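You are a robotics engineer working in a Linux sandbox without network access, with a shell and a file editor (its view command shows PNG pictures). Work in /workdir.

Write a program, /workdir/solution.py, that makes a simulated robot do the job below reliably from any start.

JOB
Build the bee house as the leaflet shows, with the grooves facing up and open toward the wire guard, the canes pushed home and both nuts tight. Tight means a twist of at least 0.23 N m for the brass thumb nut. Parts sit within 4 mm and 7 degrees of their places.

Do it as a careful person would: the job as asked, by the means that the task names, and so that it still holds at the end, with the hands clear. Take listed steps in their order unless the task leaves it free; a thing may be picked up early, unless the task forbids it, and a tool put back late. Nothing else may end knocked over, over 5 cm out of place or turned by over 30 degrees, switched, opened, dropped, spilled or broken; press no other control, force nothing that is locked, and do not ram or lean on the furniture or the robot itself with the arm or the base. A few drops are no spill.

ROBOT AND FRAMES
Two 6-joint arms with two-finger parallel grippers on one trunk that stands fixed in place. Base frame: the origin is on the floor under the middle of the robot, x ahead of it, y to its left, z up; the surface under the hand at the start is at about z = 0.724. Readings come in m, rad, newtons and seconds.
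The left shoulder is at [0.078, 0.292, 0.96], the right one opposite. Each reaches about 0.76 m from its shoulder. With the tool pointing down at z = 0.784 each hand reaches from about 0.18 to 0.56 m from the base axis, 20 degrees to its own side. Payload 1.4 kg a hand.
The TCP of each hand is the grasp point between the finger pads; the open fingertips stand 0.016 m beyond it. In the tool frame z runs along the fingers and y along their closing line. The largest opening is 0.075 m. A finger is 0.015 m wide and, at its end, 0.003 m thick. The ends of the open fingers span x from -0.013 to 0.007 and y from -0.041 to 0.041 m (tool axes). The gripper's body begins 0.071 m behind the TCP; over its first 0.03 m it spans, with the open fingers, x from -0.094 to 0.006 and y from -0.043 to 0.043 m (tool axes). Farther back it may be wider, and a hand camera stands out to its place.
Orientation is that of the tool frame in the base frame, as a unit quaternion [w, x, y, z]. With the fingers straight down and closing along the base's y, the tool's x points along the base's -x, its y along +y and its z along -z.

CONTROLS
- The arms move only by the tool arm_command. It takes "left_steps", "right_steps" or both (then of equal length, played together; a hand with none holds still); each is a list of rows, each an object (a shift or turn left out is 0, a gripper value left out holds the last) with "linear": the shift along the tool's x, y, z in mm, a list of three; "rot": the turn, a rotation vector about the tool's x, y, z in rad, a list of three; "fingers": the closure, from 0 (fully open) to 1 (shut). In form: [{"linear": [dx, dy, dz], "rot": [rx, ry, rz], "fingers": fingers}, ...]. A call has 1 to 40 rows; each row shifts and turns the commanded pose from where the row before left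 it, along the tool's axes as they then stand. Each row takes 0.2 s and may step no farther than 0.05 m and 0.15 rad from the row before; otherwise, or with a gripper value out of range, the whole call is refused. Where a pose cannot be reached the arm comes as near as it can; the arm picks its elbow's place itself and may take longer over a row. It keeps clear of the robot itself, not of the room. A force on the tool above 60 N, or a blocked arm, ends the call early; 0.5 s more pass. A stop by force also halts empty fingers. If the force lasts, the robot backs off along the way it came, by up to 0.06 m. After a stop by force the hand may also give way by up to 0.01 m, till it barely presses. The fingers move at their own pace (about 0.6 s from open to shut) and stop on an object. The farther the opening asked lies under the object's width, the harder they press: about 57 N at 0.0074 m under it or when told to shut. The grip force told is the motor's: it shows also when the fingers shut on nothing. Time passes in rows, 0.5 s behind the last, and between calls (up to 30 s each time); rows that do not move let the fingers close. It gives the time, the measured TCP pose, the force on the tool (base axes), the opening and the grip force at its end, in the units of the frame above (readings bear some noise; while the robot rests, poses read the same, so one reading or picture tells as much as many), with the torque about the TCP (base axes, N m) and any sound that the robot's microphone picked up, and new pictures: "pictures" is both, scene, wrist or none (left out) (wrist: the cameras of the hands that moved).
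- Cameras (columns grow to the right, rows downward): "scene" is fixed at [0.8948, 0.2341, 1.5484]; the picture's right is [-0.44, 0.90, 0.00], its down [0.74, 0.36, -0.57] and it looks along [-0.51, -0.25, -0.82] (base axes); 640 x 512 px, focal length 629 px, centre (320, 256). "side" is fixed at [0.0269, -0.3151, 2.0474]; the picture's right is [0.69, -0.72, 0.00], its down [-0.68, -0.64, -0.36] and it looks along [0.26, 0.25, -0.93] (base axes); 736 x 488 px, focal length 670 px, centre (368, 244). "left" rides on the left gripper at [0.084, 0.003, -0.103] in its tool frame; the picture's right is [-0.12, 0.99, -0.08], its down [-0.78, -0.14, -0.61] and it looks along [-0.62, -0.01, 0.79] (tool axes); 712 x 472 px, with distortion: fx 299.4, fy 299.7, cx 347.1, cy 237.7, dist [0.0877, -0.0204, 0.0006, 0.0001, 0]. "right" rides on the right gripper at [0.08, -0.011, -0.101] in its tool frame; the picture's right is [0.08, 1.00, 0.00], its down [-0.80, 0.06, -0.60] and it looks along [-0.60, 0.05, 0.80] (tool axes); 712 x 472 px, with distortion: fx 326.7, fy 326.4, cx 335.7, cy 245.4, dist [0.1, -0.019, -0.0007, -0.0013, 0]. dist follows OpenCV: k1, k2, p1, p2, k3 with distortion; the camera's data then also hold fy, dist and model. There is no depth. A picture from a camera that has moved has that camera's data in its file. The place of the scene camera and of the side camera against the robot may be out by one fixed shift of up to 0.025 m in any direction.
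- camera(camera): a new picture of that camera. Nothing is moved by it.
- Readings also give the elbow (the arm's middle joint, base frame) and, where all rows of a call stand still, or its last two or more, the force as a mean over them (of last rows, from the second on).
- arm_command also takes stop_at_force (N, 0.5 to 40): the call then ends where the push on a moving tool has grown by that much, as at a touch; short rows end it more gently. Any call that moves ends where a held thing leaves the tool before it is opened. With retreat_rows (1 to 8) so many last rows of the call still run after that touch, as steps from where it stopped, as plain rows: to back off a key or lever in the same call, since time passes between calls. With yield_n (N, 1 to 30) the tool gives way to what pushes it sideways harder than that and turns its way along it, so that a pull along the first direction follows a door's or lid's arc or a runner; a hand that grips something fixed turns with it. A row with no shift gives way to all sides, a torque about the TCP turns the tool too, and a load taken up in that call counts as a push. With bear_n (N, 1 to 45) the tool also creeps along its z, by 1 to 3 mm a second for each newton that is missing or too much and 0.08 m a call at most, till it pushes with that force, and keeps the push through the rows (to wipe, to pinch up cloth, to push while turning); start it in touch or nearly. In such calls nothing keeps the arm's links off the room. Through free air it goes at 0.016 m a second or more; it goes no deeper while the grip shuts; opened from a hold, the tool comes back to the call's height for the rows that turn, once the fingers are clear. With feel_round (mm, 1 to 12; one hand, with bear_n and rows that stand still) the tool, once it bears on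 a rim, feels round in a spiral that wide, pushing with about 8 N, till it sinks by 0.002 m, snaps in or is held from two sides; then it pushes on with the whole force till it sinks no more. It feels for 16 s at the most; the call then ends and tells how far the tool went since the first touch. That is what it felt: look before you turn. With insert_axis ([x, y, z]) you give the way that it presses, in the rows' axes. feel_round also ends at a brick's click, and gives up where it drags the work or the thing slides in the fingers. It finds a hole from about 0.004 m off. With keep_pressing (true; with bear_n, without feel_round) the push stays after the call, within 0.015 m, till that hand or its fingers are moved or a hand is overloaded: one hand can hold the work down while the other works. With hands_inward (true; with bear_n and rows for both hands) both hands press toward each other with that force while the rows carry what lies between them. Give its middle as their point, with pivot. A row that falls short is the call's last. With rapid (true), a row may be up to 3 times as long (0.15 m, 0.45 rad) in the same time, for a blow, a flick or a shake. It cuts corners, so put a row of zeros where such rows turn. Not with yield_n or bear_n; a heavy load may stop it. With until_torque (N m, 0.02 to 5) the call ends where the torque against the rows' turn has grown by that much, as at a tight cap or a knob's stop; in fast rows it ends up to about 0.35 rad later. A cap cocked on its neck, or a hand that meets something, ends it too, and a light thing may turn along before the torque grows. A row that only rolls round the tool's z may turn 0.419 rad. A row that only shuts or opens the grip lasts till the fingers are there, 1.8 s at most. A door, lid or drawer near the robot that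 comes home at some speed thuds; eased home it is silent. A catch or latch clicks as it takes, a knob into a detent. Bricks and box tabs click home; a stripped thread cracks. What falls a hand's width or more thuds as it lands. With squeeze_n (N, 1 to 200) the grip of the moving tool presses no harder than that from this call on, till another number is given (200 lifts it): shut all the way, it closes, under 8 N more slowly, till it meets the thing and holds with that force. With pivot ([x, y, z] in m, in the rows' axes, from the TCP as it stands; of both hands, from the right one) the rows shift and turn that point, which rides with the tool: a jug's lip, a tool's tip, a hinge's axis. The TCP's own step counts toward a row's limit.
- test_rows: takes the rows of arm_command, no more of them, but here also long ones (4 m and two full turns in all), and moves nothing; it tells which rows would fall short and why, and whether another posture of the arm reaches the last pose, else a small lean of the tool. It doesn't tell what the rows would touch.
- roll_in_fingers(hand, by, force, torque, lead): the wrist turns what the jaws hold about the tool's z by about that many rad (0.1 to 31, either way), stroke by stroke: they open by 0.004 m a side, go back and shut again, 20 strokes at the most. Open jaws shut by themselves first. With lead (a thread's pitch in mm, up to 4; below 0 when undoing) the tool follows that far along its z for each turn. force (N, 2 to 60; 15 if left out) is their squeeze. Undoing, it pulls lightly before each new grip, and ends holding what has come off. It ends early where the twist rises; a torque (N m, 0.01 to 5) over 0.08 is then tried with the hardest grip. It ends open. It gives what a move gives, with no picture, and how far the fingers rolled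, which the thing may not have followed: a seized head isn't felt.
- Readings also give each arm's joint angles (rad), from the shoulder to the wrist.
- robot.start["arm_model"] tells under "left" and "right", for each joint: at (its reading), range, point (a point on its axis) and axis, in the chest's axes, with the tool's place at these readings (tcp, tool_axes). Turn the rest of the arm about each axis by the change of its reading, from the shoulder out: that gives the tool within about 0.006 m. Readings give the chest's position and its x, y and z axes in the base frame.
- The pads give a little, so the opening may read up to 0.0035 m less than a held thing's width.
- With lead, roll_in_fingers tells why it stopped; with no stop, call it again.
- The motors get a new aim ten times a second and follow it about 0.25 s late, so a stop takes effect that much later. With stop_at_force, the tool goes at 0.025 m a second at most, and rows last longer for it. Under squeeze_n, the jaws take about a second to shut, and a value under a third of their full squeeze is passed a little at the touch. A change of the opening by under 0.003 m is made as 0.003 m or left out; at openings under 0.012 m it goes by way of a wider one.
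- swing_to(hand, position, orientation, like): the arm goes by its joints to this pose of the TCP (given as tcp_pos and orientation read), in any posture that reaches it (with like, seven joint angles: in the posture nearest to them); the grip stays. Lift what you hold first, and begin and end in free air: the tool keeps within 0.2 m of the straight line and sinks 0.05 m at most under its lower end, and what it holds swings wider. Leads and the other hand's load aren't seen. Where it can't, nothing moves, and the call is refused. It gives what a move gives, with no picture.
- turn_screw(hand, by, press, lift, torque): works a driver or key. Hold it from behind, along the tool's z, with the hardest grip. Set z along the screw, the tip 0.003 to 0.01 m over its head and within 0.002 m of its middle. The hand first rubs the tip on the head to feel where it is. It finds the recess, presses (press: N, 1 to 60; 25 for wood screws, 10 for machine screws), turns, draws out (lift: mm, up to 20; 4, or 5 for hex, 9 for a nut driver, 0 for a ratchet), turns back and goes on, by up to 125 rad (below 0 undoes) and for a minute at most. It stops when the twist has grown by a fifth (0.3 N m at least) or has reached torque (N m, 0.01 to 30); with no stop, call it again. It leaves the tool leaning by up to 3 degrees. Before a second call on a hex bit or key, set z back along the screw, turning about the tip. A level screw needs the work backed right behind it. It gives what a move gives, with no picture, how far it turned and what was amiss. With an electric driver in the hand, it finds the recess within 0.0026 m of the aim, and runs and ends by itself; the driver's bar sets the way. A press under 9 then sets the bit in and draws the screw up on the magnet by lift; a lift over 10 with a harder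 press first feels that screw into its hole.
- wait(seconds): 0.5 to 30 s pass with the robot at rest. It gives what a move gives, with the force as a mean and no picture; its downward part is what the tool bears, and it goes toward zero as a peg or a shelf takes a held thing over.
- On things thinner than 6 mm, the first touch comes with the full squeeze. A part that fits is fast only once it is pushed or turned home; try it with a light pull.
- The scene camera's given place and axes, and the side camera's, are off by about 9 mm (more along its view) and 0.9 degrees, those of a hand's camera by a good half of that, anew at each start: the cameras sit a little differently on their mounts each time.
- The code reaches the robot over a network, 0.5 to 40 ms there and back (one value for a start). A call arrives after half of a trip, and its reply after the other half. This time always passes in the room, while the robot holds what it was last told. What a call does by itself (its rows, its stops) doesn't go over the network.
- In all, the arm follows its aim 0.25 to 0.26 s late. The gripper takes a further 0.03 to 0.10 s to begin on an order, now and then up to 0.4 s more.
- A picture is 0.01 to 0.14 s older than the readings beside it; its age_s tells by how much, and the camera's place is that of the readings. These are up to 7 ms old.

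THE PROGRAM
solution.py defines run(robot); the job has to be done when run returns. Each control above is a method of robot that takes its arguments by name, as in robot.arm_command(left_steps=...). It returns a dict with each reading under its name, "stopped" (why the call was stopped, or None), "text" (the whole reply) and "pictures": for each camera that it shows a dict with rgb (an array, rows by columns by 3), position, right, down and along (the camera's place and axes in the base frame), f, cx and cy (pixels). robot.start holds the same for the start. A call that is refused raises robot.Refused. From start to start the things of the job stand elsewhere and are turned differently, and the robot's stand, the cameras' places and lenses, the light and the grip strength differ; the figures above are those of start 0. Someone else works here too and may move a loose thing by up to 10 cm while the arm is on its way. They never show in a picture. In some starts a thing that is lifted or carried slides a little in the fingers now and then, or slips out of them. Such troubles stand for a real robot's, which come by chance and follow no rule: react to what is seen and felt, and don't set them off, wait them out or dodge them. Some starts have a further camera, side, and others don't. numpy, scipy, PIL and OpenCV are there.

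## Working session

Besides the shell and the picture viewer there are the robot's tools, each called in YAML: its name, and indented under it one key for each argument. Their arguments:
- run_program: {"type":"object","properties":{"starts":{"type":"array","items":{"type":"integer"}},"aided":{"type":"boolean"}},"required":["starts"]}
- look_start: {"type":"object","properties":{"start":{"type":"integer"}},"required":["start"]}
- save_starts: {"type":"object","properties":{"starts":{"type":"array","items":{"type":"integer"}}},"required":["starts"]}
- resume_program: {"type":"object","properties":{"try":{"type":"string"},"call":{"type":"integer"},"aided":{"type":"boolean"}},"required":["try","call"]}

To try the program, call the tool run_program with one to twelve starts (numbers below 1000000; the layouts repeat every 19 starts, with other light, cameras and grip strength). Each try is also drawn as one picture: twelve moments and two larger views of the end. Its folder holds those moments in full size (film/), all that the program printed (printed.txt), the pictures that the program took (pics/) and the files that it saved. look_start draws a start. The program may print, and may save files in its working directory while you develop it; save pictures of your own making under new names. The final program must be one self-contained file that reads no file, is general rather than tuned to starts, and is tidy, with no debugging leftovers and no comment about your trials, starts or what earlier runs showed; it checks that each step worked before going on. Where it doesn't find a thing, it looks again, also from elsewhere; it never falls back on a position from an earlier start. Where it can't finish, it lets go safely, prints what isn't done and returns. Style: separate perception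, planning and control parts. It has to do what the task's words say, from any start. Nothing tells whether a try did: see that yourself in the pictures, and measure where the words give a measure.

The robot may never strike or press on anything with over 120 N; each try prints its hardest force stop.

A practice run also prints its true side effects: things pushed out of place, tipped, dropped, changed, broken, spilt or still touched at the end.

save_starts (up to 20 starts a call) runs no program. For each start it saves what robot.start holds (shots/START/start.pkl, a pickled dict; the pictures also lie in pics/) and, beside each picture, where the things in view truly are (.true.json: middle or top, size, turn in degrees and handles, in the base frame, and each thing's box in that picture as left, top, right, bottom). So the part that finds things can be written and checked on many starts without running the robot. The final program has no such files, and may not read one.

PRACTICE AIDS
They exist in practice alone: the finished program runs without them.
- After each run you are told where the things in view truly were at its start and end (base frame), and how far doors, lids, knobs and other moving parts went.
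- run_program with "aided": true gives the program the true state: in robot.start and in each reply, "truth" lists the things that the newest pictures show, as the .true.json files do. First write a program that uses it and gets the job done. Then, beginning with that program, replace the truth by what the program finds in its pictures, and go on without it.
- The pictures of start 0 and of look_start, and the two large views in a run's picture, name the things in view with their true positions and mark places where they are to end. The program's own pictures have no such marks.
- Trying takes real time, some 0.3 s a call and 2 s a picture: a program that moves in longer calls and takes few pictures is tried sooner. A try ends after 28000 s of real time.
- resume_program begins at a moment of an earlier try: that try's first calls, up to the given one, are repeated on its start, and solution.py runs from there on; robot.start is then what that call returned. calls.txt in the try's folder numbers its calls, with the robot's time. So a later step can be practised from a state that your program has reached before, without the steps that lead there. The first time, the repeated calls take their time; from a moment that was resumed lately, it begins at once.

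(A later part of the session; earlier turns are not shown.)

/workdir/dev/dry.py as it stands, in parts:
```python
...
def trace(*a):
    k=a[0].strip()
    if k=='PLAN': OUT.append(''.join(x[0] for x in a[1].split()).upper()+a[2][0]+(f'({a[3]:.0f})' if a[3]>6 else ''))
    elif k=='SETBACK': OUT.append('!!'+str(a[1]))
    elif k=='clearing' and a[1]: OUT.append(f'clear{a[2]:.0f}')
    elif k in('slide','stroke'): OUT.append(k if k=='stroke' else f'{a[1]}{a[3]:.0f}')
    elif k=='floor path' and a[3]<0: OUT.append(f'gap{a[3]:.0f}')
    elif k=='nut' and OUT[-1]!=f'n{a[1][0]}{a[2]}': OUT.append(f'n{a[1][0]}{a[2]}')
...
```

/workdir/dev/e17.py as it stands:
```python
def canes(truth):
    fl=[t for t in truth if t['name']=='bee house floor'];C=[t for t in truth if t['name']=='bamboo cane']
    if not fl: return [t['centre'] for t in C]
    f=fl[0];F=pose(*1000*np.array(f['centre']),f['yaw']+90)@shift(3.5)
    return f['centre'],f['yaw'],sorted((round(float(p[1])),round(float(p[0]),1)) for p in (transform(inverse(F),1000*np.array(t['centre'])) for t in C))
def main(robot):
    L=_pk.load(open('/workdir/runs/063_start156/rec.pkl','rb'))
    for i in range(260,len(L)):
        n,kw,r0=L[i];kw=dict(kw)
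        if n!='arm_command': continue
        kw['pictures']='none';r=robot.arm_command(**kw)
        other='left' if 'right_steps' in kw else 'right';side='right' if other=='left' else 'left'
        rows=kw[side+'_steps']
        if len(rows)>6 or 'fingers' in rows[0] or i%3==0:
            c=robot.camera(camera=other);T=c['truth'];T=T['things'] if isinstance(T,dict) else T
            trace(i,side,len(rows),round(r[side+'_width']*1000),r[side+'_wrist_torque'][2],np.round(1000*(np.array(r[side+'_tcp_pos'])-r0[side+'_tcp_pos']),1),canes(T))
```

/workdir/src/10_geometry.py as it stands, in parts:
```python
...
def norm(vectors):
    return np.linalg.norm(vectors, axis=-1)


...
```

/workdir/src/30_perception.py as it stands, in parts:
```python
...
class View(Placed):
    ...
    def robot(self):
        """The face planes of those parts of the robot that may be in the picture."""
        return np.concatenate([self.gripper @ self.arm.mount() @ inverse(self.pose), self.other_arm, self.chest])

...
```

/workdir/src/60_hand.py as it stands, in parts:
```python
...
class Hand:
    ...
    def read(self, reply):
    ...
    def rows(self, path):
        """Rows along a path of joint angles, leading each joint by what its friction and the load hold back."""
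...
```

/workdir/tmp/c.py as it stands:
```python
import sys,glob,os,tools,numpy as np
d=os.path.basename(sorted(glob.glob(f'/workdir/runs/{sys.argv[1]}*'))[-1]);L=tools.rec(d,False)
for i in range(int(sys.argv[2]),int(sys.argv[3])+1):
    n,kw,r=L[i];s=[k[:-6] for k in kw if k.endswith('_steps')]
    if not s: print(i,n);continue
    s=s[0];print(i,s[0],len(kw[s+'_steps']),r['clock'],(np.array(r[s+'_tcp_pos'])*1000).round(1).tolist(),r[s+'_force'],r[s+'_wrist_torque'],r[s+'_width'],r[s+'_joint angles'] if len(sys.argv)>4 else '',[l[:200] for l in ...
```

resume_program:
  try: "063_start156"
  call: 259
  aided: true

```text
start 156: the program ran to its end; ended at 1267 s after 334 calls; force stops 0; side effects: none; picture: runs/064_start156/film.png
truly, at the start (base frame, m): bee house floor middle [0.515, -0.153, 0.785], turned 69.0 degrees; pale nest tray middle [0.278, -0.396, 0.73], turned 12.0 degrees; pale nest tray middle [0.332, -0.164, 0.73], turned 64.0 degrees; pale nest tray middle [0.407, 0.264, 0.73], turned 124.0 degrees; dark nest tray middle [0.342, -0.08, 0.73], turned 90.0 degrees; dark nest tray middle [0.225, -0.514, 0.73], turned 1.0 degrees; dark nest tray middle [0.311, -0.271, 0.73], turned -76.0 degrees; cane block middle [0.384, 0.022, 0.734], turned 79.0 degrees; cane block middle [0.384, 0.117, 0.734], turned 78.0 degrees; bamboo cane middle [0.614, 0.233, 0.734], turned -103.0 degrees; bamboo cane middle [0.588, 0.208, 0.734], turned -103.0 degrees; bamboo cane middle [0.6, 0.171, 0.734], turned -103.0 degrees; bamboo cane middle [0.597, 0.139, 0.734], turned -104.0 degrees; short wall middle [0.484, -0.301, 0.773], turned -13.0 degrees; long wall middle [0.465, -0.382, 0.773], turned -13.0 degrees; short wall middle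 [0.471, -0.355, 0.773], turned -13.0 degrees
truly, at the end (base frame, m): bee house floor middle [0.35, -0.012, 0.785], turned -96.0 degrees; pale nest tray middle [0.357, 0.022, 0.756], turned -96.0 degrees; pale nest tray middle [0.357, 0.022, 0.772], turned -96.0 degrees; pale nest tray middle [0.357, 0.022, 0.788], turned -97.0 degrees; dark nest tray middle [0.35, -0.047, 0.772], turned -96.0 degrees; dark nest tray middle [0.35, -0.047, 0.756], turned -96.0 degrees; dark nest tray middle [0.35, -0.047, 0.788], turned -98.0 degrees; cane block middle [0.358, 0.022, 0.808], turned -97.0 degrees; cane block middle [0.349, -0.047, 0.808], turned -95.0 degrees; bamboo cane middle [0.34, -0.033, 0.808], turned -95.0 degrees; bamboo cane middle [0.353, 0.035, 0.808], turned -97.0 degrees; bamboo cane middle [0.35, 0.01, 0.808], turned -96.0 degrees; bamboo cane middle [0.339, -0.058, 0.808], turned -95.0 degrees; short wall middle [0.361, 0.056, 0.779], turned -7.0 degrees; long wall middle [0.411, -0.019, 0.779], turned 83.0 degrees; short wall middle [0.346, -0.081, 0.779], turned -7.0 degrees
real 1194 in calls 1194 calls 335
```

```bash
cd /workdir; ./tr 064 | cut -d' ' -f2- | sed 's/\[[-0-9. ]*\] //' | awk '{k=$0; sub(/^[^(]*\(/,"",k); if(k!=p) print; p=k}' | cut -c1-150; cat tmp/dry_out.txt | cut -c1-200
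```

```text
260 right 9 36 -0.02 ([0.355, -0.013, 0.785], -91.0, [(-47, -8.7), (-22, -11.1), (22, -5.9), (47, -5.3)])
270 right 4 17 0.00 ([0.355, -0.013, 0.785], -91.0, [(-47, -9.7), (-22, -11.1), (22, -5.9), (46, -5.3)])
285 left 3 22 0.00 ([0.355, -0.014, 0.786], -91.0, [(-46, -9.7), (-22, -11.1), (23, -5.9), (47, -6.3)])
286 left 1 31 -0.01 ([0.355, -0.014, 0.785], -91.0, [(-46, -9.7), (-22, -11.1), (23, -5.9), (47, -6.3)])
322 right 31 0 0.00 ([0.355, -0.014, 0.785], -91.0, [(-47, -9.7), (-22, -11.1), (22, -5.9), (47, -5.3)])
342 right 31 0 0.04 ([0.355, -0.015, 0.785], -91.0, [(-47, -9.7), (-22, -11.1), (22, -5.9), (47, -5.3)])
404 left 1 22 -0.02 ([0.355, -0.015, 0.785], -91.0, [(-46, -9.7), (-22, -11.1), (22, -5.9), (47, -6.3)])
405 left 31 22 0.00 ([0.355, -0.015, 0.785], -91.0, [(-47, -9.7), (-22, -11.1), (22, -5.9), (47, -6.3)])
409 left 1 22 0.06 ([0.355, -0.015, 0.785], -91.0, [(-46, -9.7), (-22, -11.1), (22, -5.9), (47, -6.3)])
410 left 31 22 0.04 ([0.355, -0.015, 0.785], -91.0, [(-47, -9.7), (-22, -11.1), (22, -5.9), (47, -6.3)])
414 left 1 22 0.03 ([0.354, -0.015, 0.785], -91.0, [(-46, -8.7), (-22, -10.1), (22, -4.9), (47, -5.3)])
425 left 31 22 -0.03 ([0.354, -0.015, 0.785], -91.0, [(-47, -8.7), (-22, -10.1), (22, -4.9), (47, -5.3)])
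429 left 1 22 0.02 ([0.354, -0.015, 0.785], -91.0, [(-46, -8.7), (-22, -11.1), (22, -5.9), (47, -6.3)])
432 left 5 22 0.06 ([0.354, -0.015, 0.785], -91.0, [(-46, -8.7), (-22, -11.1), (22, -5.9), (47, -5.3)])
453 left 1 35 0.00 ([0.35, -0.012, 0.785], -97.0, [(-47, -9.8), (-22, -10.9), (22, -6.2), (47, -6.3)])
459 right 1 0 0.00 ([0.35, -0.012, 0.785], -96.0, [(-47, -9.6), (-22, -11.3), (22, -5.8), (47, -5.4)])
0 OK 339 46s DTr PTr PTr(7) DTl(8) DTr PTr(10) PTr DTl(inf) shove3 DTr CBr CBr(8) CBr stroke @431,-30,1 Clx4 stroke @370,-30,-4 SWrx3 WGr LWr Rl(8) Rl Nlx2 nr30 nl30 nr30
1 OK 354 47s PTl DTr(9) DTr DTl(9) DTr PTr(9) PTl PTl(9) PTr DTr(9) DTr CBr CBr(8) CBl stroke @421,-29,2 Clx4 stroke @367,-18,0 SWrx3 WGr LWr Rr Nlx2 nl30 nr30 nl30
2 OK 344 48s PTl DTl PTr(9) PTl DTr(9) DTr PTr(9) PTl DTl(9) DTr CBr CBl(8) CBl stroke @422,-11,2 Clx4 stroke @365,-14,3 SWrx3 WGr LWr Rl Nlx2 nr30 nl31 nr30
3 OK 359 58s DTl(9) DTr PTr(9) PTl PTl(9) PTl DTr(9) DTr DTr(12) DTr PTl(inf) pick2 PTl CBr CBl(8) CBl stroke @417,-33,0 Clx4 stroke @376,-17,4 SWrx3 WGr LWr Rl Nl Nl(9) nl31 nr30 nl31
4 OK 336 61s PTr DTr PTr DTr PTr DTr(9) DTr CBr CBl(8) CBr strokex2 @416,-132,-11 Clx4 stroke @375,-5,1 SWrx3 WGr LWr Rr Nl Nl(14) Nr nl31 nr30 nl31
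5 OK 348 57s PTr DTrx2 PTl DTl(10) DTl PTl(10) PTl CBr CBl(9) CBl clear9 gap-5 stroke @394,-20,3 Clx4 gap-2 stroke @374,-13,-3 SWrx3 WGr LWr Rl(7) Rl Nlx2 nl30 nr30 nl30
6 OK 335 51s PTl DTrx2 PTl DTl(9) DTr PTr(9) PTl CBl(8) CBl CBl(inf) pick4 CBr stroke @417,22,5 Clx4 stroke @363,8,0 SWrx3 WGr LWr Rl Nlx2 nl30
7 OK 348 80s DTr PTl DTr PTl(9) PTl DTl(9) DTr PTl(9) PTl CBr CBr(8) CBl stroke @407,2,7 Clx4 stroke @383,5,3 SWrx3 WGr LWr Rl(7) Rl Nl Nl(10) Nl nl30 nr30 nl30
8 OK 360 53s PTr DTr(9) DTr DTl(8) DTr PTl(9) PTr DTr(9) DTr PTr(9) PTr CBr CBl(8) CBr stroke @416,-72,1 Clx4 stroke @362,-44,-7 SWrx3 WGr LWr Rr(10) Rr Nlx2 nr31
9 OK 348 101s DTr PTr DTr PTr(9) PTr DTr(15) DTr PTl(inf) shove6 PTr(9) PTr CBr CBl(9) CBr @426,-123,-7 Clx4 stroke @380,-148,-15 SWrx3 WGr LWr Rr Nl(7) Nr Nl(8) Nr nr31 nr30 nr31
10 OK 355 84s DTr PTr DTl(9) DTl PTr(13) PTr DTl(9) DTr PTl(15) PTl CBr CBl(8) CBr stroke @417,-32,-3 Clx4 stroke @388,-31,-2 SWrx3 WGr LWr Rl(8) Nl Nl(14) Nr nl30 nr30 nl29
11 OK 374 127s DTr PTl(9) PTr DTr PTr(10) PTr PTr(27) shove3 PTr(9) PTr DTl(inf) shove8 DTr(17) DTl CBrx2 stroke @421,-102,-7 Clx4 stroke @400,-93,-8 SWrx3 WGr LWr Rl(7) Rr Nl(8) Nr Nl(8) Nr nr30
12 OK 320 41s DTr PTr DTr PTl DTr PTr CBl(8) CBr CBl(8) CBr stroke @426,-24,0 Clx4 stroke @379,-13,-2 SWrx3 WGr LWr Rl Nlx2 nl29 nr30 nl29
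13 OK 310 52s PTr DTl PTl DTl PTr DTr(6) CBl CBl(8) CBr stroke @421,-27,0 Clx4 stroke @353,-28,0 SWrx3 WGr LWr Rl Nlx2 nl30 nr30 nl30
14 OK 336 58s PTl DTr PTl(7) DTl(9) DTr PTl(9) PTl DTr(11) DTr CBl CBl(9) CBr stroke @417,-11,0 Clx4 stroke @376,-5,-1 SWrx3 WGr LWr Rl Nlx2 nr30 nl30 nr30
15 OK 348 114s DTr PTl PTr DTl(9) DTr PTr(20) pick1 PTr DTl(inf) pick1 CBl CBl(8) CBr stroke @424,-126,-11 Clx4 stroke @364,-139,-13 SWrx3 WGr LWr Rr Nl(7) Nr Nl(7) Nr nr30
16 OK 359 84s PTl DTl(9) DTr PTl DTl(11) PTr(10) PTr DTl(inf) pick3 DTr CBl(9) CBl CBl(9) CBr @399,-91,5 Clx4 stroke @373,-65,-1 SWrx3 WGr LWr Rl(7) Rr Nl Nl(7) Nr nr30
17 OK 345 59s DTr PTl(9) PTr DTr PTl(9) PTr PTr(10) PTr DTl(10) DTr CBr CBl(inf) pick2 CBr stroke @420,-32,-3 Clx4 stroke @382,-20,1 SWrx3 WGr LWr Rl Nlx2 nr30 nl31 nr30
18 OK 318 46s PTr DTr PTl DTl(9) DTr PTr DTr(9) DTr CBrx2 stroke @420,-31,1 Clx4 stroke @362,-12,-1 SWrx3 WGr LWr Rl Nlx2 nr30 nl31 nr30
```

```bash
cd /workdir && python3 - <<'P'
s=open('dev/e17.py').read()
s=s.replace("range(260,len(L))","range(191,260)").replace("if len(rows)>6 or 'fingers' in rows[0] or i%3==0:","if True:").replace("camera=other","camera='scene'")
s=s.replace("T=T['things'] if isinstance(T,dict) else T","T=T['things'] if isinstance(T,dict) else T\n            if sum(t['name']=='bamboo cane' for t in T)<4: T=robot.camera(camera=other)['truth'];T=T['things'] if isinstance(T,dict) else T")
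open('dev/e17.py','w').write(s)
P
./mk e17
```

```text
2475 solution.py
```

resume_program:
  try: "063_start156"
  call: 190
  aided: true

```text
start 156: the program ran to its end; ended at 715 s after 138 calls; force stops 0; side effects: none; picture: runs/065_start156/film.png
truly, at the start (base frame, m): bee house floor middle [0.515, -0.153, 0.785], turned 69.0 degrees; pale nest tray middle [0.278, -0.396, 0.73], turned 12.0 degrees; pale nest tray middle [0.332, -0.164, 0.73], turned 64.0 degrees; pale nest tray middle [0.407, 0.264, 0.73], turned 124.0 degrees; dark nest tray middle [0.342, -0.08, 0.73], turned 90.0 degrees; dark nest tray middle [0.225, -0.514, 0.73], turned 1.0 degrees; dark nest tray middle [0.311, -0.271, 0.73], turned -76.0 degrees; cane block middle [0.384, 0.022, 0.734], turned 79.0 degrees; cane block middle [0.384, 0.117, 0.734], turned 78.0 degrees; bamboo cane middle [0.614, 0.233, 0.734], turned -103.0 degrees; bamboo cane middle [0.588, 0.208, 0.734], turned -103.0 degrees; bamboo cane middle [0.6, 0.171, 0.734], turned -103.0 degrees; bamboo cane middle [0.597, 0.139, 0.734], turned -104.0 degrees; short wall middle [0.484, -0.301, 0.773], turned -13.0 degrees; long wall middle [0.465, -0.382, 0.773], turned -13.0 degrees; short wall middle [0.471, -0.355, 0.773], turned -13.0 degrees
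truly, at the end (base frame, m): bee house floor middle [0.353, -0.015, 0.785], turned -91.0 degrees; pale nest tray middle [0.357, 0.019, 0.756], turned -90.0 degrees; pale nest tray middle [0.357, 0.02, 0.772], turned -90.0 degrees; pale nest tray middle [0.357, 0.019, 0.788], turned -91.0 degrees; dark nest tray middle [0.357, -0.05, 0.772], turned -90.0 degrees; dark nest tray middle [0.357, -0.05, 0.756], turned -90.0 degrees; dark nest tray middle [0.356, -0.049, 0.788], turned -92.0 degrees; cane block middle [0.358, 0.02, 0.808], turned -91.0 degrees; cane block middle [0.356, -0.049, 0.808], turned -89.0 degrees; bamboo cane middle [0.349, -0.037, 0.808], turned -89.0 degrees; bamboo cane middle [0.352, 0.032, 0.808], turned -91.0 degrees; bamboo cane middle [0.352, 0.008, 0.808], turned -91.0 degrees; bamboo cane middle [0.349, -0.062, 0.808], turned -89.0 degrees; short wall middle [0.358, 0.054, 0.779], turned -1.0 degrees; long wall middle [0.415, -0.016, 0.78], turned 89.0 degrees; short wall middle [0.356, -0.084, 0.779], turned -1.0 degrees
real 402 in calls 402 calls 139
```

```bash
cd /workdir; ./tr 065 | cut -d' ' -f2- | sed 's/\[[-0-9. ]*\] //' | awk '{k=$0; sub(/^[^(]*\(/,"",k); if(k!=p) print; p=k}' | cut -c1-150; ./py tmp/c.py 063_start156 190 201
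```

```text
191 left 23 19 0.00 ([0.409, -0.118, 0.785], -98.0, [(-47, -46.3), (-21, -5.5), (22, -5.6), (47, -6.1)])
193 right 17 0 -0.01 ([0.411, -0.118, 0.785], -97.0, [(-47, -4.8), (-22, -5.8), (22, -5.2), (46, -6.1)])
197 right 1 44 -0.02 ([0.411, -0.118, 0.785], -97.0, [(-47, -4.8), (-22, -5.8), (22, -6.2), (47, -6.3)])
198 right 20 44 -0.01 ([0.354, -0.018, 0.785], -90.0, [(-47, -5.5), (-22, -6.5), (22, -6.5), (47, -5.5)])
199 right 3 44 -0.04 ([0.354, -0.018, 0.786], -90.0, [(-46, -5.5), (-22, -6.5), (22, -5.5), (48, -5.5)])
200 right 1 53 -0.02 ([0.354, -0.018, 0.785], -90.0, [(-46, -5.5), (-22, -6.5), (22, -6.5), (47, -5.5)])
209 right 39 7 0.05 ([0.354, -0.018, 0.785], -90.0, [(-47, -4.5), (-22, -5.5), (22, -5.5), (47, -5.5)])
211 right 1 15 0.01 ([0.354, -0.018, 0.785], -90.0, [(-46, -4.5), (-22, -5.5), (22, -5.5), (47, -5.5)])
220 right 39 7 0.02 ([0.355, -0.018, 0.785], -89.0, [(-46, -6.3), (-22, -5.9), (22, -6.1), (47, -5.7)])
231 right 39 7 0.00 ([0.356, -0.018, 0.785], -89.0, [(-46, -6.3), (-22, -5.9), (23, -6.1), (47, -5.7)])
242 right 39 7 -0.01 ([0.356, -0.018, 0.785], -90.0, [(-46, -5.5), (-21, -5.5), (23, -6.5), (47, -6.5)])
256 right 39 7 0.05 ([0.355, -0.015, 0.785], -90.0, [(-46, -5.5), (-22, -5.5), (22, -5.5), (47, -4.5)])
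257 right 3 7 0.09 ([0.355, -0.015, 0.785], -90.0, [(-46, -5.5), (-22, -5.5), (23, -5.5), (47, -4.5)])
258 right 1 15 -0.03 ([0.353, -0.015, 0.785], -91.0, [(-47, -6.7), (-22, -7.1), (23, -4.9), (47, -5.3)])
190 l 6 527.9 [323.2, -140.9, 882.3] [-0.8, 1.4, 0.0] [0.0, 0.01, -0.01] 0.0186  []
191 l 23 533.6 [217.2, 342.5, 989.4] [1.0, -0.3, 0.0] [0.03, -0.01, 0.03] 0.0186  []
192 r 21 538.5 [271.9, -156.4, 817.9] [-0.3, -0.6, 0.4] [0.01, -0.01, 0.02] 0.0  []
193 r 17 542.7 [348.1, -166.2, 813.2] [-1.7, -0.4, 1.1] [0.01, -0.01, 0.01] 0.0  []
194 r 5 544.5 [325.4, -162.5, 817.1] [1.2, 0.1, -0.6] [0.02, 0.02, 0.01] 0.0  []
195 r 23 560.4 [378.9, -84.7, 840.9] [0.5, 0.1, 0.1] [0.02, 0.04, 0.02] 0.0532  []
196 r 6 562.3 [379.7, -86.2, 799.5] [-0.2, -0.8, -0.1] [0.01, 0.02, -0.01] 0.0532  []
197 r 1 563.8 [380.0, -86.7, 799.3] [0.5, 0.5, 2.2] [-0.01, 0.07, 0.0] 0.0443  []
198 r 20 568.3 [320.7, 8.3, 801.0] [-0.2, -2.0, -0.4] [0.04, 0.02, -0.03] 0.0443  []
199 r 3 569.5 [321.2, 7.9, 801.4] [0.5, 0.0, -0.2] [0.06, -0.01, 0.01] 0.0443  []
200 r 1 570.7 [321.1, 8.0, 801.3] [0.1, -0.4, 0.2] [-0.01, -0.02, 0.04] 0.0534  []
201 r 10 573.2 [322.6, 7.4, 876.9] [-0.3, 0.0, 0.3] [0.04, -0.03, 0.01] 0.0534  []
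```

```bash
cd /workdir && for s in 153 155 156 154; do ./tr 063_start$s | grep -v "worth\|trim\|look" | awk '/PLAN long/{p=1} /PLAN roof/{p=0} p' | cut -c1-150; done; ./py tmp/c.py 063_start156 254 259; ./py tmp/c.py 065_start156 128 138 2>&1 | cut -c1-140; sed -n 190,420p src/50_planning.py
```

```text
306 PLAN long wall right 5.52 [490.2 -193.6 166.7] [23.1 180.0 20.0]
308    at grip [1.1 0.15 0.43]
309    width 7.00
311    hover [-2.0 -0.39 -0.15 -0.27 -0.49 0.02] grasp [-23.2 -0.25 95.0 0.05 19.9 -0.05]
312    before [-3.5 1.1 1.9 0.28 -0.85 0.20]
314    fed 0 1.87 [0.50 -5.4 0.00] [4.0 2.6 -1.9]
315    release 6.50 6.76 [0.13 -5.0 0.00] [-1.0 -0.70 -0.50]
317    placed 0.84 [-0.14 -0.32 -0.01 0.01 0.10 -0.40]
290 PLAN long wall right 5.71 [452.7 -244.7 -0.44] [-24.5 -0.00 30.0]
292    at grip [1.4 0.49 1.0]
293    width 7.00
295    hover [-2.3 -1.2 -1.8 0.33 -0.33 0.10] grasp [-24.1 -0.30 94.8 -0.32 29.8 0.21]
296    before [1.1 1.1 1.6 0.09 1.3 0.35]
298    fed 0 -0.57 [0.15 -2.5 0.00] [1.7 -0.20 -1.2]
299    release 6.50 6.82 [0.41 -2.2 0.00] [0.20 0.70 -0.60]
301    placed 0.84 [-0.47 -0.13 0.21 -0.10 0.10 0.51]
248 PLAN long wall right 5.51 [476.5 -386.9 166.3] [24.5 180.0 30.0]
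250    at grip [0.56 1.2 0.67]
251    width 7.00
253    hover [-2.0 -1.1 1.1 0.65 -0.30 -0.11] grasp [-22.8 -0.34 94.9 -0.41 30.3 0.30]
254    before [-3.9 1.3 2.3 0.51 -0.65 0.51]
256    fed 0 -0.96 [-0.08 -6.9 0.00] [1.4 0.10 -0.70]
257    release 6.50 5.24 [-1.0 -5.5 0.00] [0.00 -0.90 -1.5]
259    placed 0.76 [-0.12 0.08 -0.02 -0.11 0.18 -0.19]
287 PLAN long wall right 5.46 [529.9 -147.5 5.2] [-24.5 -0.00 30.0]
289    at grip [0.21 -0.14 -1.6]
290    width 7.00
292    hover [-0.52 0.01 -0.76 -0.15 -0.03 0.44] grasp [-24.0 -0.17 98.4 -0.19 30.0 -0.27]
293    before [-0.88 1.7 -1.2 -0.06 -0.35 0.23]
295    fed 0 0.77 [-0.20 -1.5 0.00] [1.3 0.50 -0.90]
296    release 6.50 6.00 [-0.18 -1.7 0.00] [-1.5 0.00 -1.4]
298    placed 0.69 [-0.35 0.00 1.6 -0.15 -2.6 0.08]
299    placed 0.79 [-0.32 0.03 2.3 -0.06 -2.9 0.04]
300    pushed [-0.04 1.5 -0.29] [-1.0 -0.80 3.8]
301    placed 0.58 [0.00 0.15 0.04 -0.09 -0.01 -0.51]
254 r 9 720.4 [416.3, -49.7, 861.2] [0.0, 0.2, -0.3] [0.03, 0.04, 0.02] 0.007  []
255 r 3 721.8 [415.6, -46.5, 851.5] [-0.6, 0.2, 0.3] [-0.02, 0.0, 0.0] 0.007  []
256 r 39 730.1 [417.1, -46.5, 831.4] [1.4, 0.1, -0.7] [-0.08, 0.01, -0.01] 0.007  []
257 r 3 731.5 [416.1, -45.0, 831.9] [0.0, -0.9, -1.5] [-0.09, 0.0, 0.12] 0.007  []
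258 r 1 732.4 [418.0, -41.6, 832.6] [0.8, 0.0, -0.3] [-0.04, 0.01, 0.02] 0.015  []
259 r 5 733.9 [416.3, -44.5, 880.5] [-0.6, 0.2, 0.1] [-0.01, 0.0, -0.01] 0.015  []
128 camera
129 r 3 702.7 [415.4, -46.7, 850.7] [-2.2, -0.5, -0.5] [-0.05, -0.06, 0.0] 0.007  []
130 camera
131 r 39 711.1 [416.0, -48.6, 830.3] [-1.8, -1.6, -0.8] [-0.07, -0.01, 0.05] 0.007  []
132 camera
133 r 3 712.3 [414.9, -46.5, 832.6] [-1.2, -2.0, -1.0] [-0.07, -0.02, 0.09] 0.007  []
134 camera
135 r 1 713.2 [417.8, -41.3, 834.3] [0.4, -0.4, -0.1] [-0.07, -0.01, -0.03] 0.015  []
136 camera
137 r 5 714.8 [416.3, -44.3, 881.3] [1.1, 1.3, 0.0] [0.02, -0.02, 0.01] 0.015  []
138 camera

def blindness(arm, tools):
    """For each tool pose a cost that rises as the chest hides the fingers' surroundings from the camera."""
    eye, spot = (transform(tools, point) - CHEST_SOLID[7] for point in (arm.mount()[:3, 3], 20 * X + 16 * Z))
    above = (eye[..., 0] < 0) & (np.abs(eye[..., 1] + CHEST_SOLID[7, 1]) < CHEST_SOLID[7, 1])
    return above * np.maximum(np.cross(unit(spot - eye), unit(eye * [1, 0, 1]))[..., 1], 0) * 40


def risks(arm, tools, width, obstacles, load=NO_SOLIDS):
    """For each tool pose a cost that rises near joint limits and obstacles, and is infinite beyond them."""
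    flat = tools.reshape(-1, 4, 4)
    result = np.full(len(flat), np.inf)
    near = np.flatnonzero(arm.margin(arm.nominal_joints(flat) - arm.errors[:6]) > -0.08)
    joints = arm.joints(flat[near])
    margin = arm.margin(joints)
    near, joints, margin = near[margin > 0], joints[margin > 0], margin[margin > 0]
    gap = np.minimum(gaps(arm_solids(arm, joints, flat[near], width, load), obstacles), body_gaps(arm, joints, width))
    result[near] = np.where(gap > -1.5, 6 * np.exp(-margin / 0.1) + 12 * np.exp(-gap.clip(-2) / 2.2), np.inf)
    return result.reshape(tools.shape[:-2]) + blindness(arm, tools)


class Router:
    """Finds free ways, as joint angles, for one hand with its load."""

    LEVERS = np.array([2, 2, 2, 1, 1, 0.7])

    def __init__(self, planner, hand, width):
        self.planner, self.hand, self.arm, self.width = planner, hand, hand.arm, width
        self.obstacles = planner.obstacles(hand.held)

    def room_along(self, joints):
        solids = arm_solids(self.arm, joints, self.arm.tool(joints), self.width, self.hand.load)
        gap = np.min([gaps(solids, self.obstacles), self.planner.berth(self.hand, solids), body_gaps(self.arm, joints, self.width)], 0)
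        margin = self.arm.margin(joints)
        return np.where(margin < min(margin[0], 0) - 0.015, -99, gap)

    def length(self, joints):
        return np.abs(np.diff(joints, axis=0) * self.LEVERS).max(1).sum()

    def straight_exits(self, end, point, wanted):
        """Ways from a tool pose upward and toward a point."""
        inward = unit((point - end[:3, 3]) * [1, 1, 0])
        for rise, back in itertools.product((0, 35, 70, 115, 170), (0, 50, 120)):
            for corner in (min(rise, 35) * Z, min(back, 50) * inward, rise * Z + min(back, 20) * inward):
                middle, last = shift(*corner) @ end, shift(*back * inward + rise * Z) @ end
                joints = self.arm.joints(np.concatenate([straight(end, middle), straight(middle, last, 20)]))
                gap = self.room_along(joints)
                if gap[-1] > wanted + 2 and gap.min() >= min(gap[0] - 1.5, wanted):
                    yield joints
                    break

    def winding_exits(self, end, aim):
        """Ways from a tool pose that wind between the obstacles toward a posture."""
        joints = self.arm.joints(end)[None]
        while len(joints) < 60 and self.length([joints[-1], aim]) > 0.4:
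            steps = joints[-1] + np.r_[np.zeros((1, 6)), 0.07 * unit(self.planner.chance.normal(size=(60, 6))) / self.LEVERS]
            gap = self.room_along(steps)
            best = np.argmin(norm((aim - steps) * self.LEVERS) + 2 * np.exp(-gap / 3) + (gap < min(gap[0], 3)))
            joints = np.r_[joints, [steps[best]]]
            if len(joints) % 7 == 0 and gap[best] > 5:
                yield joints

    def joined(self, firsts, lasts, wanted):
        """The shortest free way out along one exit, across, and in along another."""
        ways = []
        for first, last in itertools.product(firsts, lasts):
            between = np.linspace(first[-1], last[-1], int(self.length([first[-1], last[-1]]) / 0.07) + 2)
            ways.append((between, np.concatenate([first, between, last[::-1]])))
        for between, way in sorted(ways, key=lambda pair: self.length(pair[1])):
            gap = self.room_along(between)
            if gap.min() >= min(2 * wanted - 1, gap[0] - 0.5, gap[-1] - 0.5) > 0:
                return way
        return None

    def way(self, *ends):
        """A way from one tool pose to another, if need be through some pose in the open; None if there is none."""
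        front = self.arm.base + (240, 60 * self.arm.sign, 0)
        for wanted in (8, 4):
            if (way := self.joined(*(self.straight_exits(end, front, wanted) for end in ends), wanted)) is not None:
                return way
        for x, y, z, yaw in self.planner.chance.uniform((200, 50, 880, -80), (400, 330, 1030, 80), (8, 4)):
            via = pose(x, -self.arm.sign * y, z, yaw) @ DOWN
            aim = self.arm.joints(via)
            out, back = (self.joined([*self.straight_exits(end, via[:3, 3], 3), *self.winding_exits(end, aim)], [aim[None]], 3)
                         for end in ends)
            if out is not None and back is not None:
                return np.r_[out, back[::-1]]
        return None


class Planner:
    """Chooses hands, grasps, resting places, viewpoints and paths from what is known of the room."""

    REGRASP, ARM_BERTH = 7.0, 28.0

    def __init__(self, room, hands):
        self.room, self.hands = room, hands
        self.chance, self.setbacks = np.random.default_rng(0), 0
        self.ground = ConvexHull(np.concatenate([part.edges["point"][:, :2] for part in room.parts])).equations
        self.homes = {hand: self.home(hand) for hand in hands}

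    def home(self, hand):
        """A pose at which a hand is clear of the room and out of the other hand's way."""
        x, y, z, tilt = np.array(list(itertools.product((170, 230, 290), (200, 270, 340), (990, 1060), (-30, -15, 0)))).T
        tools = pose(x, -hand.arm.sign * y, z, tilt=tilt) @ DOWN
        gap = gaps(arm_solids(hand.arm, hand.arm.joints(tools), tools, OPEN), self.obstacles(), 40.0)
        return tools[np.argmin(risks(hand.arm, tools, OPEN, self.obstacles()) + (x - y) / 60 - gap / 5)]

    def obstacles(self, *left_out):
        table = corners((100, -900, 600), (1200, 900, self.room.table - 5))
        return np.concatenate([solids_of(self.room.parts, *left_out), self.room.clutter, BODY_SOLIDS, [table]])

    def inland(self, points):
        """How far points lie within the ground on which the parts were found, which is surely table."""
        return -(points[..., :2] @ self.ground[:, :2].T + self.ground[:, 2]).max(-1)

    def taking(self, hand, part, frames, tools, skew=0):
        """The risk of each grasp for the part lying at each of these poses."""
        grips = frames[..., None, :, :] @ tools
        opening, obstacles = opening_for(part.shape, skew), self.obstacles(part)
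        result = risks(hand.arm, grips, opening, obstacles)
        free = np.isfinite(result)
        result[free] = np.maximum(result[free], risks(hand.arm, shift(z=40) @ grips[free], opening, obstacles))
        return result + 8 * sum(norm(transform(tools - failed, (-20, 0, -30))) < 15 for failed in part.failed_grasps)

    def takings(self, part, frames, tools, skew=0):
        return np.array([self.taking(hand, part, frames, tools, skew) for hand in self.hands])

    def fitting(self, hand, part, goal, tools):
        """The risk of each grasp for fitting the part, for each of its alike turns."""
        floor, = self.room.all(FLOOR)
        distances = np.array([goal.clear, (goal.clear + goal.slack) / 2, goal.slack, goal.slack / 2, 0])
        frames = floor.pose @ goal.at(distances)[:, None] @ alike_turns(goal.shape)
        width = GRASPS[goal.shape].width + (0 if goal.shape in WALLS else 7)
        risk = risks(hand.arm, frames[:, :, None] @ tools, width, self.obstacles(part))
        result = np.maximum(risk[:2].max(0), (risk[0] + risk[2]) * 0.7) + np.minimum(risk[3:], 3).mean(0) * 0.4
        return np.where((goal.shape is NUT) & (tools[:, 2, 2] > -0.992), np.inf, result)

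    def free_spots(self, part, faces=(0,), count=90):
        """Some poses at which a part can rest on the table, well apart from the others."""
        x, y, yaw = self.chance.uniform((200, -420, 0), (560, 420, 360), (4000, 3)).T
        rests = np.array(part.shape.rests)[np.resize(faces, len(x))]
        frames = pose(x, y, self.room.table - part.shape.bounds[0, 2], yaw) @ rests
        solids = placed(frames, part.shape.solids[:1])
        free = (self.inland(solids).min((1, 2)) > -12) & (self.inland(frames[:, :3, 3]) > 20) & (part.shape not in WALLS)
        free[free] = gaps(solids[free], self.obstacles(part)[:-1]) > 11
        order = np.argsort(np.abs(y[free]) * self.chance.random(free.sum()) ** 2)
        return frames[free][order[:count]]

    def free_slots(self):
        rack, = self.room.all(WALL_RACK)
        taken = np.array([wall.local[1, 3] for wall in self.room.parts if wall.parent is rack])
        return np.array([rack.pose @ pose(0, y, RACK_BOTTOM, yaw) for y in RACK_SLOTS for yaw in (0, 180)
                         if (np.abs(taken - y) > 10).all()])

    def stopovers(self, part, goal):
        """Resting places for a change of grasp, the cost of each grasp there, and the cost from there to the goal."""
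        grasps, spots = GRASPS[part.shape], self.free_spots(part)
        there = self.takings(part, spots, grasps.tools).swapaxes(0, 1)
        final = np.array([self.fitting(hand, part, goal, grasps.tools).min(0) for hand in self.hands])
        onward = (there + final + grasps.costs).min((1, 2)) + self.REGRASP
        by_another = (there + onward[:, None, None]).min(0, initial=np.inf)
        return spots, there, np.minimum(onward, (there + by_another + grasps.costs).min((1, 2)) + self.REGRASP)

    def righting(self, part):
        """The next move of a fallen part on its way onto an end and from there upright: (hand, grasp, spot)."""
        spots, onward = self.free_spots(part), np.zeros(1)
        for faces in [ENDS] + [[part.face]] * (part.face not in ENDS):
            tools, targets, spots = grasps_on(part.shape, faces[0]).tools, spots, self.free_spots(part, faces)
            turned, moved = self.takings(part, targets, tools) + onward[:, None], self.takings(part, spots, tools)
            onward = (moved + turned.min(1, keepdims=True, initial=np.inf)).min((0, 2)) + self.REGRASP
        frames, there = part.pose @ alike_turns(part.shape), np.concatenate([turned, moved + onward[:, None]], 1)
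        costs = self.takings(part, frames, tools)[:, :, None] + there[:, None]
        if costs.min(initial=np.inf) == np.inf:
            raise Setback(f"the {part.shape.name} cannot be set upright")
        side, turn, spot, number = np.unravel_index(costs.argmin(), costs.shape)
        trace("righting", part.shape.name, part.face, costs.min(), spot < len(targets))
        part.pose = frames[turn]
        return self.hands[side], tools[number], np.concatenate([targets, spots])[spot]

    def choose(self, goals):
        """The cheapest next move toward one of the goals: (cost, goal, part, hand, grasp); setbacks vary the choice."""
        options = []
        for goal in goals:
            grasps = GRASPS[goal.shape]
            for part in self.room.loose(goal.shape):
                first = self.takings(part, part.pose, grasps.tools)
                first += self.setbacks * self.chance.random(first.shape)
                final = np.array([self.fitting(hand, part, goal, grasps.tools).min(0) for hand in self.hands])
                options.append([first + grasps.costs + final, first + grasps.costs, goal, part])
        if not options:
            raise Setback(f"a {goals[0].shape.name} is missing")
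        for option in sorted(options, key=lambda option: option[1].min()):
            direct, first, goal, part = option
            if min(other[0].min() for other in options) > first.min() + self.REGRASP + 3:
                _, there, onward = self.stopovers(part, goal)
                option[0] = np.minimum(direct, first + (there + onward[:, None, None]).min(0, initial=np.inf))
        costs, _, goal, part = min(options, key=lambda option: option[0].min())
        side, number = np.unravel_index(costs.argmin(), costs.shape)
        return costs.min(), goal, part, self.hands[side], GRASPS[part.shape].tools[number]

    def destination(self, hand, goals):
        """The goal that suits the part in a hand best, and where to put it down first for a new grasp or a closer look."""
        part, grasp = hand.held, inverse(hand.held.local)[None]
        doubt = 50 * (part.shape is BLOCK and part.direction_proof < 6 - self.setbacks / 2)
        options = [(self.fitting(hand, part, goal, grasp).min() + doubt + 4 * self.setbacks * self.chance.random(), goal, None)
                   for goal in goals if goal.shape is part.shape]
        for _, goal, _ in list(options):
            if min(option[0] for option in options) > self.REGRASP:
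                spots, _, onward = self.stopovers(part, goal)
                costs = self.taking(hand, part, spots, grasp)[:, 0] + np.minimum(onward, 100)
                options += [(cost, goal, spot) for cost, spot in zip(costs, spots)]
        cost, goal, spot = min(options, key=lambda option: option[0])
        if cost == np.inf:
            raise Setback(f"the {part.shape.name} can neither be fitted nor put down")
        return goal, spot

    def resting_place(self, hand):
        spots = self.free_slots() if hand.held.shape in WALLS else self.free_spots(hand.held)
        costs = self.taking(hand, hand.held, spots, inverse(hand.held.local)[None])
        if costs.min(initial=np.inf) == np.inf:
            raise Setback(f"there is no room to put the {hand.held.shape.name} down")
        return spots[costs.argmin()]

    def release_distance(self, hand, goal):
        """How near to its seat a hand can bring its part and still open."""
        floor, = self.room.all(FLOOR)
        distances = np.arange(goal.slack + 1.0)
        tools = floor.pose @ goal.at(distances) @ inverse(hand.held.local)
        solids = arm_solids(hand.arm, hand.arm.joints(tools), tools, GRASPS[goal.shape].width + 7)
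        return distances[gaps(solids, self.obstacles(hand.held)) > 2].min(initial=goal.slack)
```

```bash
cd /workdir && cat > tmp/rel.py <<'P'
import glob,os,collections
import numpy as np,tools
from scipy.spatial.transform import Rotation
D=collections.defaultdict(list)
for d in sorted(glob.glob('/workdir/runs/05[1-9]*')+glob.glob('/workdir/runs/063*')+glob.glob('/workdir/runs/06[6-9]*')+glob.glob('/workdir/runs/0[7-9]*')):
    try: L=tools.rec(os.path.basename(d),False)
    except Exception: continue
    name=None
    for l in open(d+'/trace.txt'):
        w=l.split()
        if len(w)<2: continue
        if w[1]=='PLAN': s=[k for k,x in enumerate(w) if x in('left','right')][0];name=' '.join(w[2:s])
        if w[1]=='release' and name:
            n=int(w[0]);side='left' if 'left_steps' in L[n][1] else 'right';a,b=L[n][2],L[n+1][2]
            R=Rotation.from_quat(a[side+'_orientation'],scalar_first=True).as_matrix()
            j=1000*(np.array(b[side+'_tcp_pos'])-a[side+'_tcp_pos'])
            D[name].append((os.path.basename(d),float(w[2]),float(w[3]),j@R[:,1],np.linalg.norm(j)))
for k,v in D.items():
    a=np.array([x[1:] for x in v]);print(k,len(v),'dist',np.percentile(a[:,0],[5,50,95]).round(1),'got-dist',np.percentile(a[:,1]-a[:,0],[5,50,95]).round(1),'|jy|',np.percentile(abs(a[:,2]),[50,90,100]).round(1),'|j|',np.percentile(a[:,3],[50,90,100]).round(1))
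for x in D['long wall']: print(x[0],*np.round(x[1:],1))
P
./py tmp/rel.py
```

```text
pale tray 94 dist [-0.5 -0.5  7.5] got-dist [0.1 1.  3.3] |jy| [0.3 0.9 1.6] |j| [0.7 1.8 3.6]
dark tray 92 dist [-0.5 -0.5  9.4] got-dist [0.1 0.8 3.1] |jy| [0.2 1.1 2.3] |j| [0.7 1.7 3.9]
cane block 57 dist [-0.5 -0.5 -0.5] got-dist [-0.   0.7  2.2] |jy| [0.2 0.7 1.5] |j| [0.6 1.8 3.5]
cane 112 dist [40. 40. 40.] got-dist [-1.1  0.1  2.7] |jy| [0.4 0.9 2.2] |j| [ 0.8  1.8 13.5]
short wall 84 dist [6.5 6.5 6.5] got-dist [-1.3 -0.1  1.4] |jy| [0.4 1.  1.9] |j| [1.  2.4 3.3]
wire guard 28 dist [4.8 6.5 6.5] got-dist [-1.1  0.3  1.1] |jy| [0.4 1.2 2. ] |j| [1.  1.9 3.1]
long wall 28 dist [6.5 6.5 6.5] got-dist [-1.1  0.2  1.3] |jy| [1.3 3.4 4.3] |j| [2.  4.6 5.3]
roof 28 dist [-0.5 -0.5 -0.5] got-dist [0.3 1.1 2.3] |jy| [0.6 2.5 4.2] |j| [1.7 5.1 8.5]
nut 56 dist [-0.5 -0.5 -0.5] got-dist [-0.4  0.4  1.2] |jy| [0.2 0.8 2.3] |j| [0.5 1.7 4. ]
051_start81 6.5 8.0 -0.9 1.7
051_start84 6.5 8.2 -0.3 0.5
051_start87 6.5 6.7 -3.4 4.7
051_start91 6.5 6.8 -4.3 5.3
052_start82 6.5 6.7 -1.1 1.7
052_start83 6.5 5.6 -3.3 4.1
055_start101 6.5 5.1 -2.0 2.6
055_start104 6.5 5.9 -3.7 4.6
055_start111 6.5 6.9 -1.6 3.1
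056_start107 6.5 7.3 -2.3 3.5
056_start109 6.5 7.4 0.5 0.9
056_start96 6.5 5.7 -2.9 4.7
056_start97 6.5 7.1 -0.0 0.3
057_start112 6.5 6.5 -0.3 1.4
057_start114 6.5 7.1 -0.2 0.2
057_start117 6.5 7.6 -2.2 3.3
057_start125 6.5 6.6 -1.8 1.9
057_start129 6.5 6.5 -0.9 1.2
059_start132 6.5 6.0 -0.3 0.7
059_start133 6.5 6.4 -0.6 1.3
059_start151 6.5 5.7 -2.7 2.7
059_start152 6.5 7.4 -0.6 2.2
063_start153 6.5 6.8 -2.0 4.5
063_start154 6.5 6.0 -0.7 1.5
063_start155 6.5 6.8 -3.4 3.8
063_start156 6.5 5.2 -1.7 4.0
063_start157 6.5 7.2 -0.2 1.7
063_start158 6.5 7.3 -0.3 0.6
```

```bash
cd /workdir && python3 - <<'P'
import cv2,numpy as np,glob
ims=[]
for r,n in (('063_start156',256),('063_start155',298),('063_start153',314),('063_start157',291)):
    im=cv2.imread(f'runs/{r}/k{n:04d}_right.jpg')[::-1,::-1]
    ims.append(cv2.resize(im[120:400,200:520],None,fx=2.6,fy=2.6,interpolation=cv2.INTER_CUBIC))
cv2.imwrite('tmp/a.png',np.vstack([np.hstack(ims[:2]),np.hstack(ims[2:])]))
P
sed -n 420,564p src/50_planning.py
```

```text
        return distances[gaps(solids, self.obstacles(hand.held)) > 2].min(initial=goal.slack)

    def skewed_grasp(self, part):
        """The best grasp askew, which turns a flat part as the fingers shut: (cost, hand, grasp, skew)."""
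        grasps, options = GRASPS[part.shape], []
        for skew in (-28, -21, -14, 14, 21, 28):
            turns = swivel(grasps.tools, skew)
            gap = gaps(placed(part.pose @ turns, part.shape.solids), self.obstacles(part)[:-1])
            costs = self.takings(part, part.pose, turns @ grasps.tools, skew) + grasps.costs + 6 * np.exp(-gap / 3)
            side, number = np.unravel_index(costs.argmin(), costs.shape)
            options.append((costs.min() + abs(skew) / 14, self.hands[side], turns[number] @ grasps.tools[number], skew))
        return min(options, key=lambda option: option[0])

    def shove(self, part):
        """How to push a flat part to where it is easier to take: (cost, hand, tool pose behind it, its run-up, shift)."""
        grasps, obstacles, options = GRASPS[part.shape], self.obstacles(part), []
        yaw, tilt, back = np.array(list(itertools.product(range(0, 360, 15), range(-30, 51, 10), (16, 24)))).T
        distances, awkward = np.arange(0, 140, 15), (np.abs(tilt) + back) / 40 + np.abs(np.cos(np.radians(yaw)))
        for side, slant in itertools.product(range(4), (-12, 0, 12)):
            frame, depth = part.pose @ pose(*part.shape.bounds.mean(0)[:2], yaw=90 * side), np.ptp(part.shape.bounds[:, side % 2]) / 2
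            heading = rotate(frame @ pose(yaw=slant), X)
            moves = shift(*np.outer(heading, distances))
            tools = frame @ pose(-depth - back, -(depth + back) * np.radians(slant), 5 + np.abs(tilt) / 9, yaw, tilt) @ DOWN @ shift(z=-16)
            gap, inland = gaps(placed(moves, part.solids), obstacles[:-1]), self.inland(transform(moves, part.middle))
            moves = moves[np.logical_and.accumulate((gap > min(gap[0] - 1, 6)) & (inland > min(inland[0] - 1, 30)))]
            there = (self.takings(part, moves @ part.pose, grasps.tools) + grasps.costs).min((0, 2))
            for hand in self.hands:
                first = risks(hand.arm, shift(z=np.array([[0], [40]])) @ tools, 0, self.obstacles()).max(0)
                along = np.maximum.accumulate(np.maximum(risks(hand.arm, moves[:, None] @ tools, 0, obstacles), first))
                costs = along + awkward + (there + distances[:len(moves)] / 60)[:, None]
                last, number = np.unravel_index(costs.argmin(), costs.shape)
                run_up = gaps(placed(tools[[number]], gripper_solids(0)), part.solids, 40.0)[0]
                options.append((costs.min(), hand, inverse(part.pose) @ tools[number], shift(*run_up * heading), moves[last]))
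        return min(options, key=lambda option: option[0])

    def push(self, part, goal):
        """A hand that can push a part home, and the pose of its shut fingers in the part's frame."""
        low, high = part.shape.bounds
        if part.shape is CANE:
            lean, yaw, tilt = np.array(list(itertools.product((15, 25), (-90, 90), (0, 20, 40)))).T
            tools, costs = pose(low[0] - 1, 0, -4, tilt=lean) @ pose(yaw=yaw, tilt=tilt), lean / 10
        else:
            x, yaw, tilt = np.array(list(itertools.product((0, -38, 38), range(0, 360, 30), (0, 15, 30)))).T
            tools, costs = pose(x, 0, high[2] + tilt / 15, yaw, tilt), np.abs(x) / 15 + tilt / 20
        tools = tools @ DOWN @ shift(z=-16)
        frames = self.room.all(FLOOR)[0].pose @ goal.at(np.array([0, goal.slack + 10]))[:, None]
        risk = np.array([risks(hand.arm, frames @ tools, 0, self.obstacles(part)).max(0) for hand in self.hands])
        side, number = np.unravel_index((risk + costs).argmin(), risk.shape)
        if risk[side, number] == np.inf:
            raise Setback(f"the {part.shape.name} cannot be pushed home")
        return self.hands[side], tools[number]

    def floor_path(self, place):
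        """Poses along which the floor can slide past the other things to near a work place, and where they end."""
        floor, = self.room.all(FLOOR)
        start = coordinates(floor.pose)[[0, 1, 3]]
        misses = self.chance.normal(size=(500, 3)) * self.chance.random((500, 1)) * 1.5
        ends = place + misses @ WORK_SPREAD
        vias = start + self.chance.uniform((-220, -70, -25), (0, 70, 25), (500, 3)) * self.chance.random((500, 1)) ** 0.3
        vias[:100] = start
        turned = np.where(self.chance.random((500, 1)) < 0.5, vias, np.c_[vias[:, :2], ends[:, 2]])
        legs = [np.linspace(a, b, 12, axis=1) for a, b in itertools.pairwise([start + 0 * vias, vias, turned, ends])]
        ways = np.concatenate(legs, 1)
        frames = pose(ways[..., 0], ways[..., 1], floor.pose[2, 3], ways[..., 2])
        others = self.obstacles(*self.room.family(floor))[:-1]
        outline = corners(FLOOR.bounds[0], (*FLOOR.bounds[1, :2], DECK))[None]
        gap = gaps(placed(frames.reshape(-1, 4, 4), outline), others).reshape(ways.shape[:2])
        costs = (np.exp(-gap / 4).mean(1) * 10 + np.exp(-gap.min(1) / 3) * 3 + np.maximum(55 - self.inland(ways).min(1), 0) / 3
                 + norm(misses) ** 2 + norm(np.diff(ways, axis=1)).sum(1) / 80)
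        trace("floor path", costs.min(), ways[costs.argmin(), [0, 11, 23, 35]], gap[costs.argmin()].min())
        return frames[costs.argmin()], ends[costs.argmin()]

    def clearing(self, part):
        """A move (hand, grasp, spot) for a part that the house would hem in at its work place; None if none helps."""
        grasps, clutter = GRASPS[part.shape], self.room.clutter
        now = self.takings(part, part.pose, grasps.tools)
        house = transform(shift(*WORK_PLACES[SHORT_WALL][:2], self.room.table), corners((-95, -125, 0), (125, 125, 140)))
        self.room.clutter = np.concatenate([clutter, [house]])
        spots = np.r_[[part.pose], self.free_spots(part)]
        costs = now[:, None] + self.takings(part, spots, grasps.tools) + self.REGRASP * (np.arange(len(spots)) > 0)[:, None]
        self.room.clutter = clutter
        side, spot, number = np.unravel_index(costs.argmin(), costs.shape)
        trace("clearing", spot, costs.min())
        return (self.hands[side], grasps.tools[number], spots[spot]) if spot else None

    def stroke(self, frames):
        """The hand and the grasp that can take the floor farthest along some poses, and how many of them."""
        floor, = self.room.all(FLOOR)
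        grasps = GRASPS[FLOOR]
        risk = np.array([risks(hand.arm, floor.pose @ grasps.tools, grasps.opening, self.obstacles())
                         for hand in self.hands])
        others = self.obstacles(*self.room.family(floor))
        along = np.array([risks(hand.arm, frames[:, None] @ grasps.tools, grasps.opening, others) for hand in self.hands])
        costs = np.maximum.accumulate(along, 1) + (risk + grasps.costs)[:, None] - 0.6 * np.arange(len(frames))[:, None]
        side, last, number = np.unravel_index(costs.argmin(), costs.shape)
        if not np.isfinite(costs.min()):
            raise Setback("the house is out of reach")
        return self.hands[side], grasps.tools[number], last + 1

    def sweep(self, nut):
        """The hand that can turn a nut farthest in one stroke, and its poses relative to the nut's foot."""
        tools = pose(yaw=np.arange(192, -193, -8)) @ shift(z=28) @ DOWN
        strokes = []
        for hand in self.hands:
            grips = shift(*nut.pose[:3, 3]) @ tools
            risk = risks(hand.arm, grips, GRASPS[NUT].opening, self.obstacles(*self.room.family(nut.parent)))
            elbow_bent = hand.arm.joints(grips)[:, 2] > 0.6
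            strokes += [(hand, tools[run]) for run in ndimage.find_objects(ndimage.label(elbow_bent & (risk < 4.5))[0])]
        hand, tools = max(strokes, key=lambda stroke: len(stroke[1]), default=(None, []))
        if len(tools) < 4:
            raise Setback("no hand has room to turn the nut")
        return hand, tools

    def route(self, hand, tool, width):
        return Router(self, hand, max(width, hand.width)).way(hand.arm.tool(hand.joints), tool)

    def other(self, hand):
        return self.hands[1 - self.hands.index(hand)]

    def berth(self, hand, solids):
        """How much farther than the robot demands some solids of a hand are from the other arm."""
        return gaps(solids, self.other(hand).solids, self.ARM_BERTH + 45) - self.ARM_BERTH

    def viewpoints(self, hand, point, parts, height):
        """Tool poses above some height from which a hand's camera sees these parts round a point, the best first."""
        other, camera = self.other(hand), hand.arm.mount()
        yaw, tilt, reach = np.array(list(itertools.product(range(-140, 141, 20), (-30, -15, 0, 15, 30, 45),
                                                           (170, 230, 300, 400))), float).T
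        turn = pose(yaw=yaw, tilt=tilt) @ DOWN
        tools = shift(*point) @ turn @ shift(*-transform(camera, np.outer(reach, unit(Z - 0.3 * Y))).T)
        joints = hand.arm.joints(tools)
        free = (hand.arm.margin(joints) > 0.12) & (tools[:, 2, 3] > self.room.table + height)
        free &= self.inland(tools[:, :3, 3]) > -70
        solids = arm_solids(hand.arm, joints[free], tools[free], OPEN, hand.load)
        free[free] = ((np.minimum(gaps(solids, self.obstacles(hand.held), 30.0), self.berth(hand, solids)) >= 30)
                      & (self.berth(hand, solids + 70 * Z) > 5))
        view = copy.copy(hand.view)
        view.other_arm = face_planes(other.solids)
        hiders = [face_planes(solids_of(self.room.parts, part)) for part in parts]

        def worth(tool):
            view.pose = tool @ camera
            return np.prod([view_worth(part, view, planes) + 1 for part, planes in zip(parts, hiders)])

        return sorted(tools[free], key=worth, reverse=True)
```

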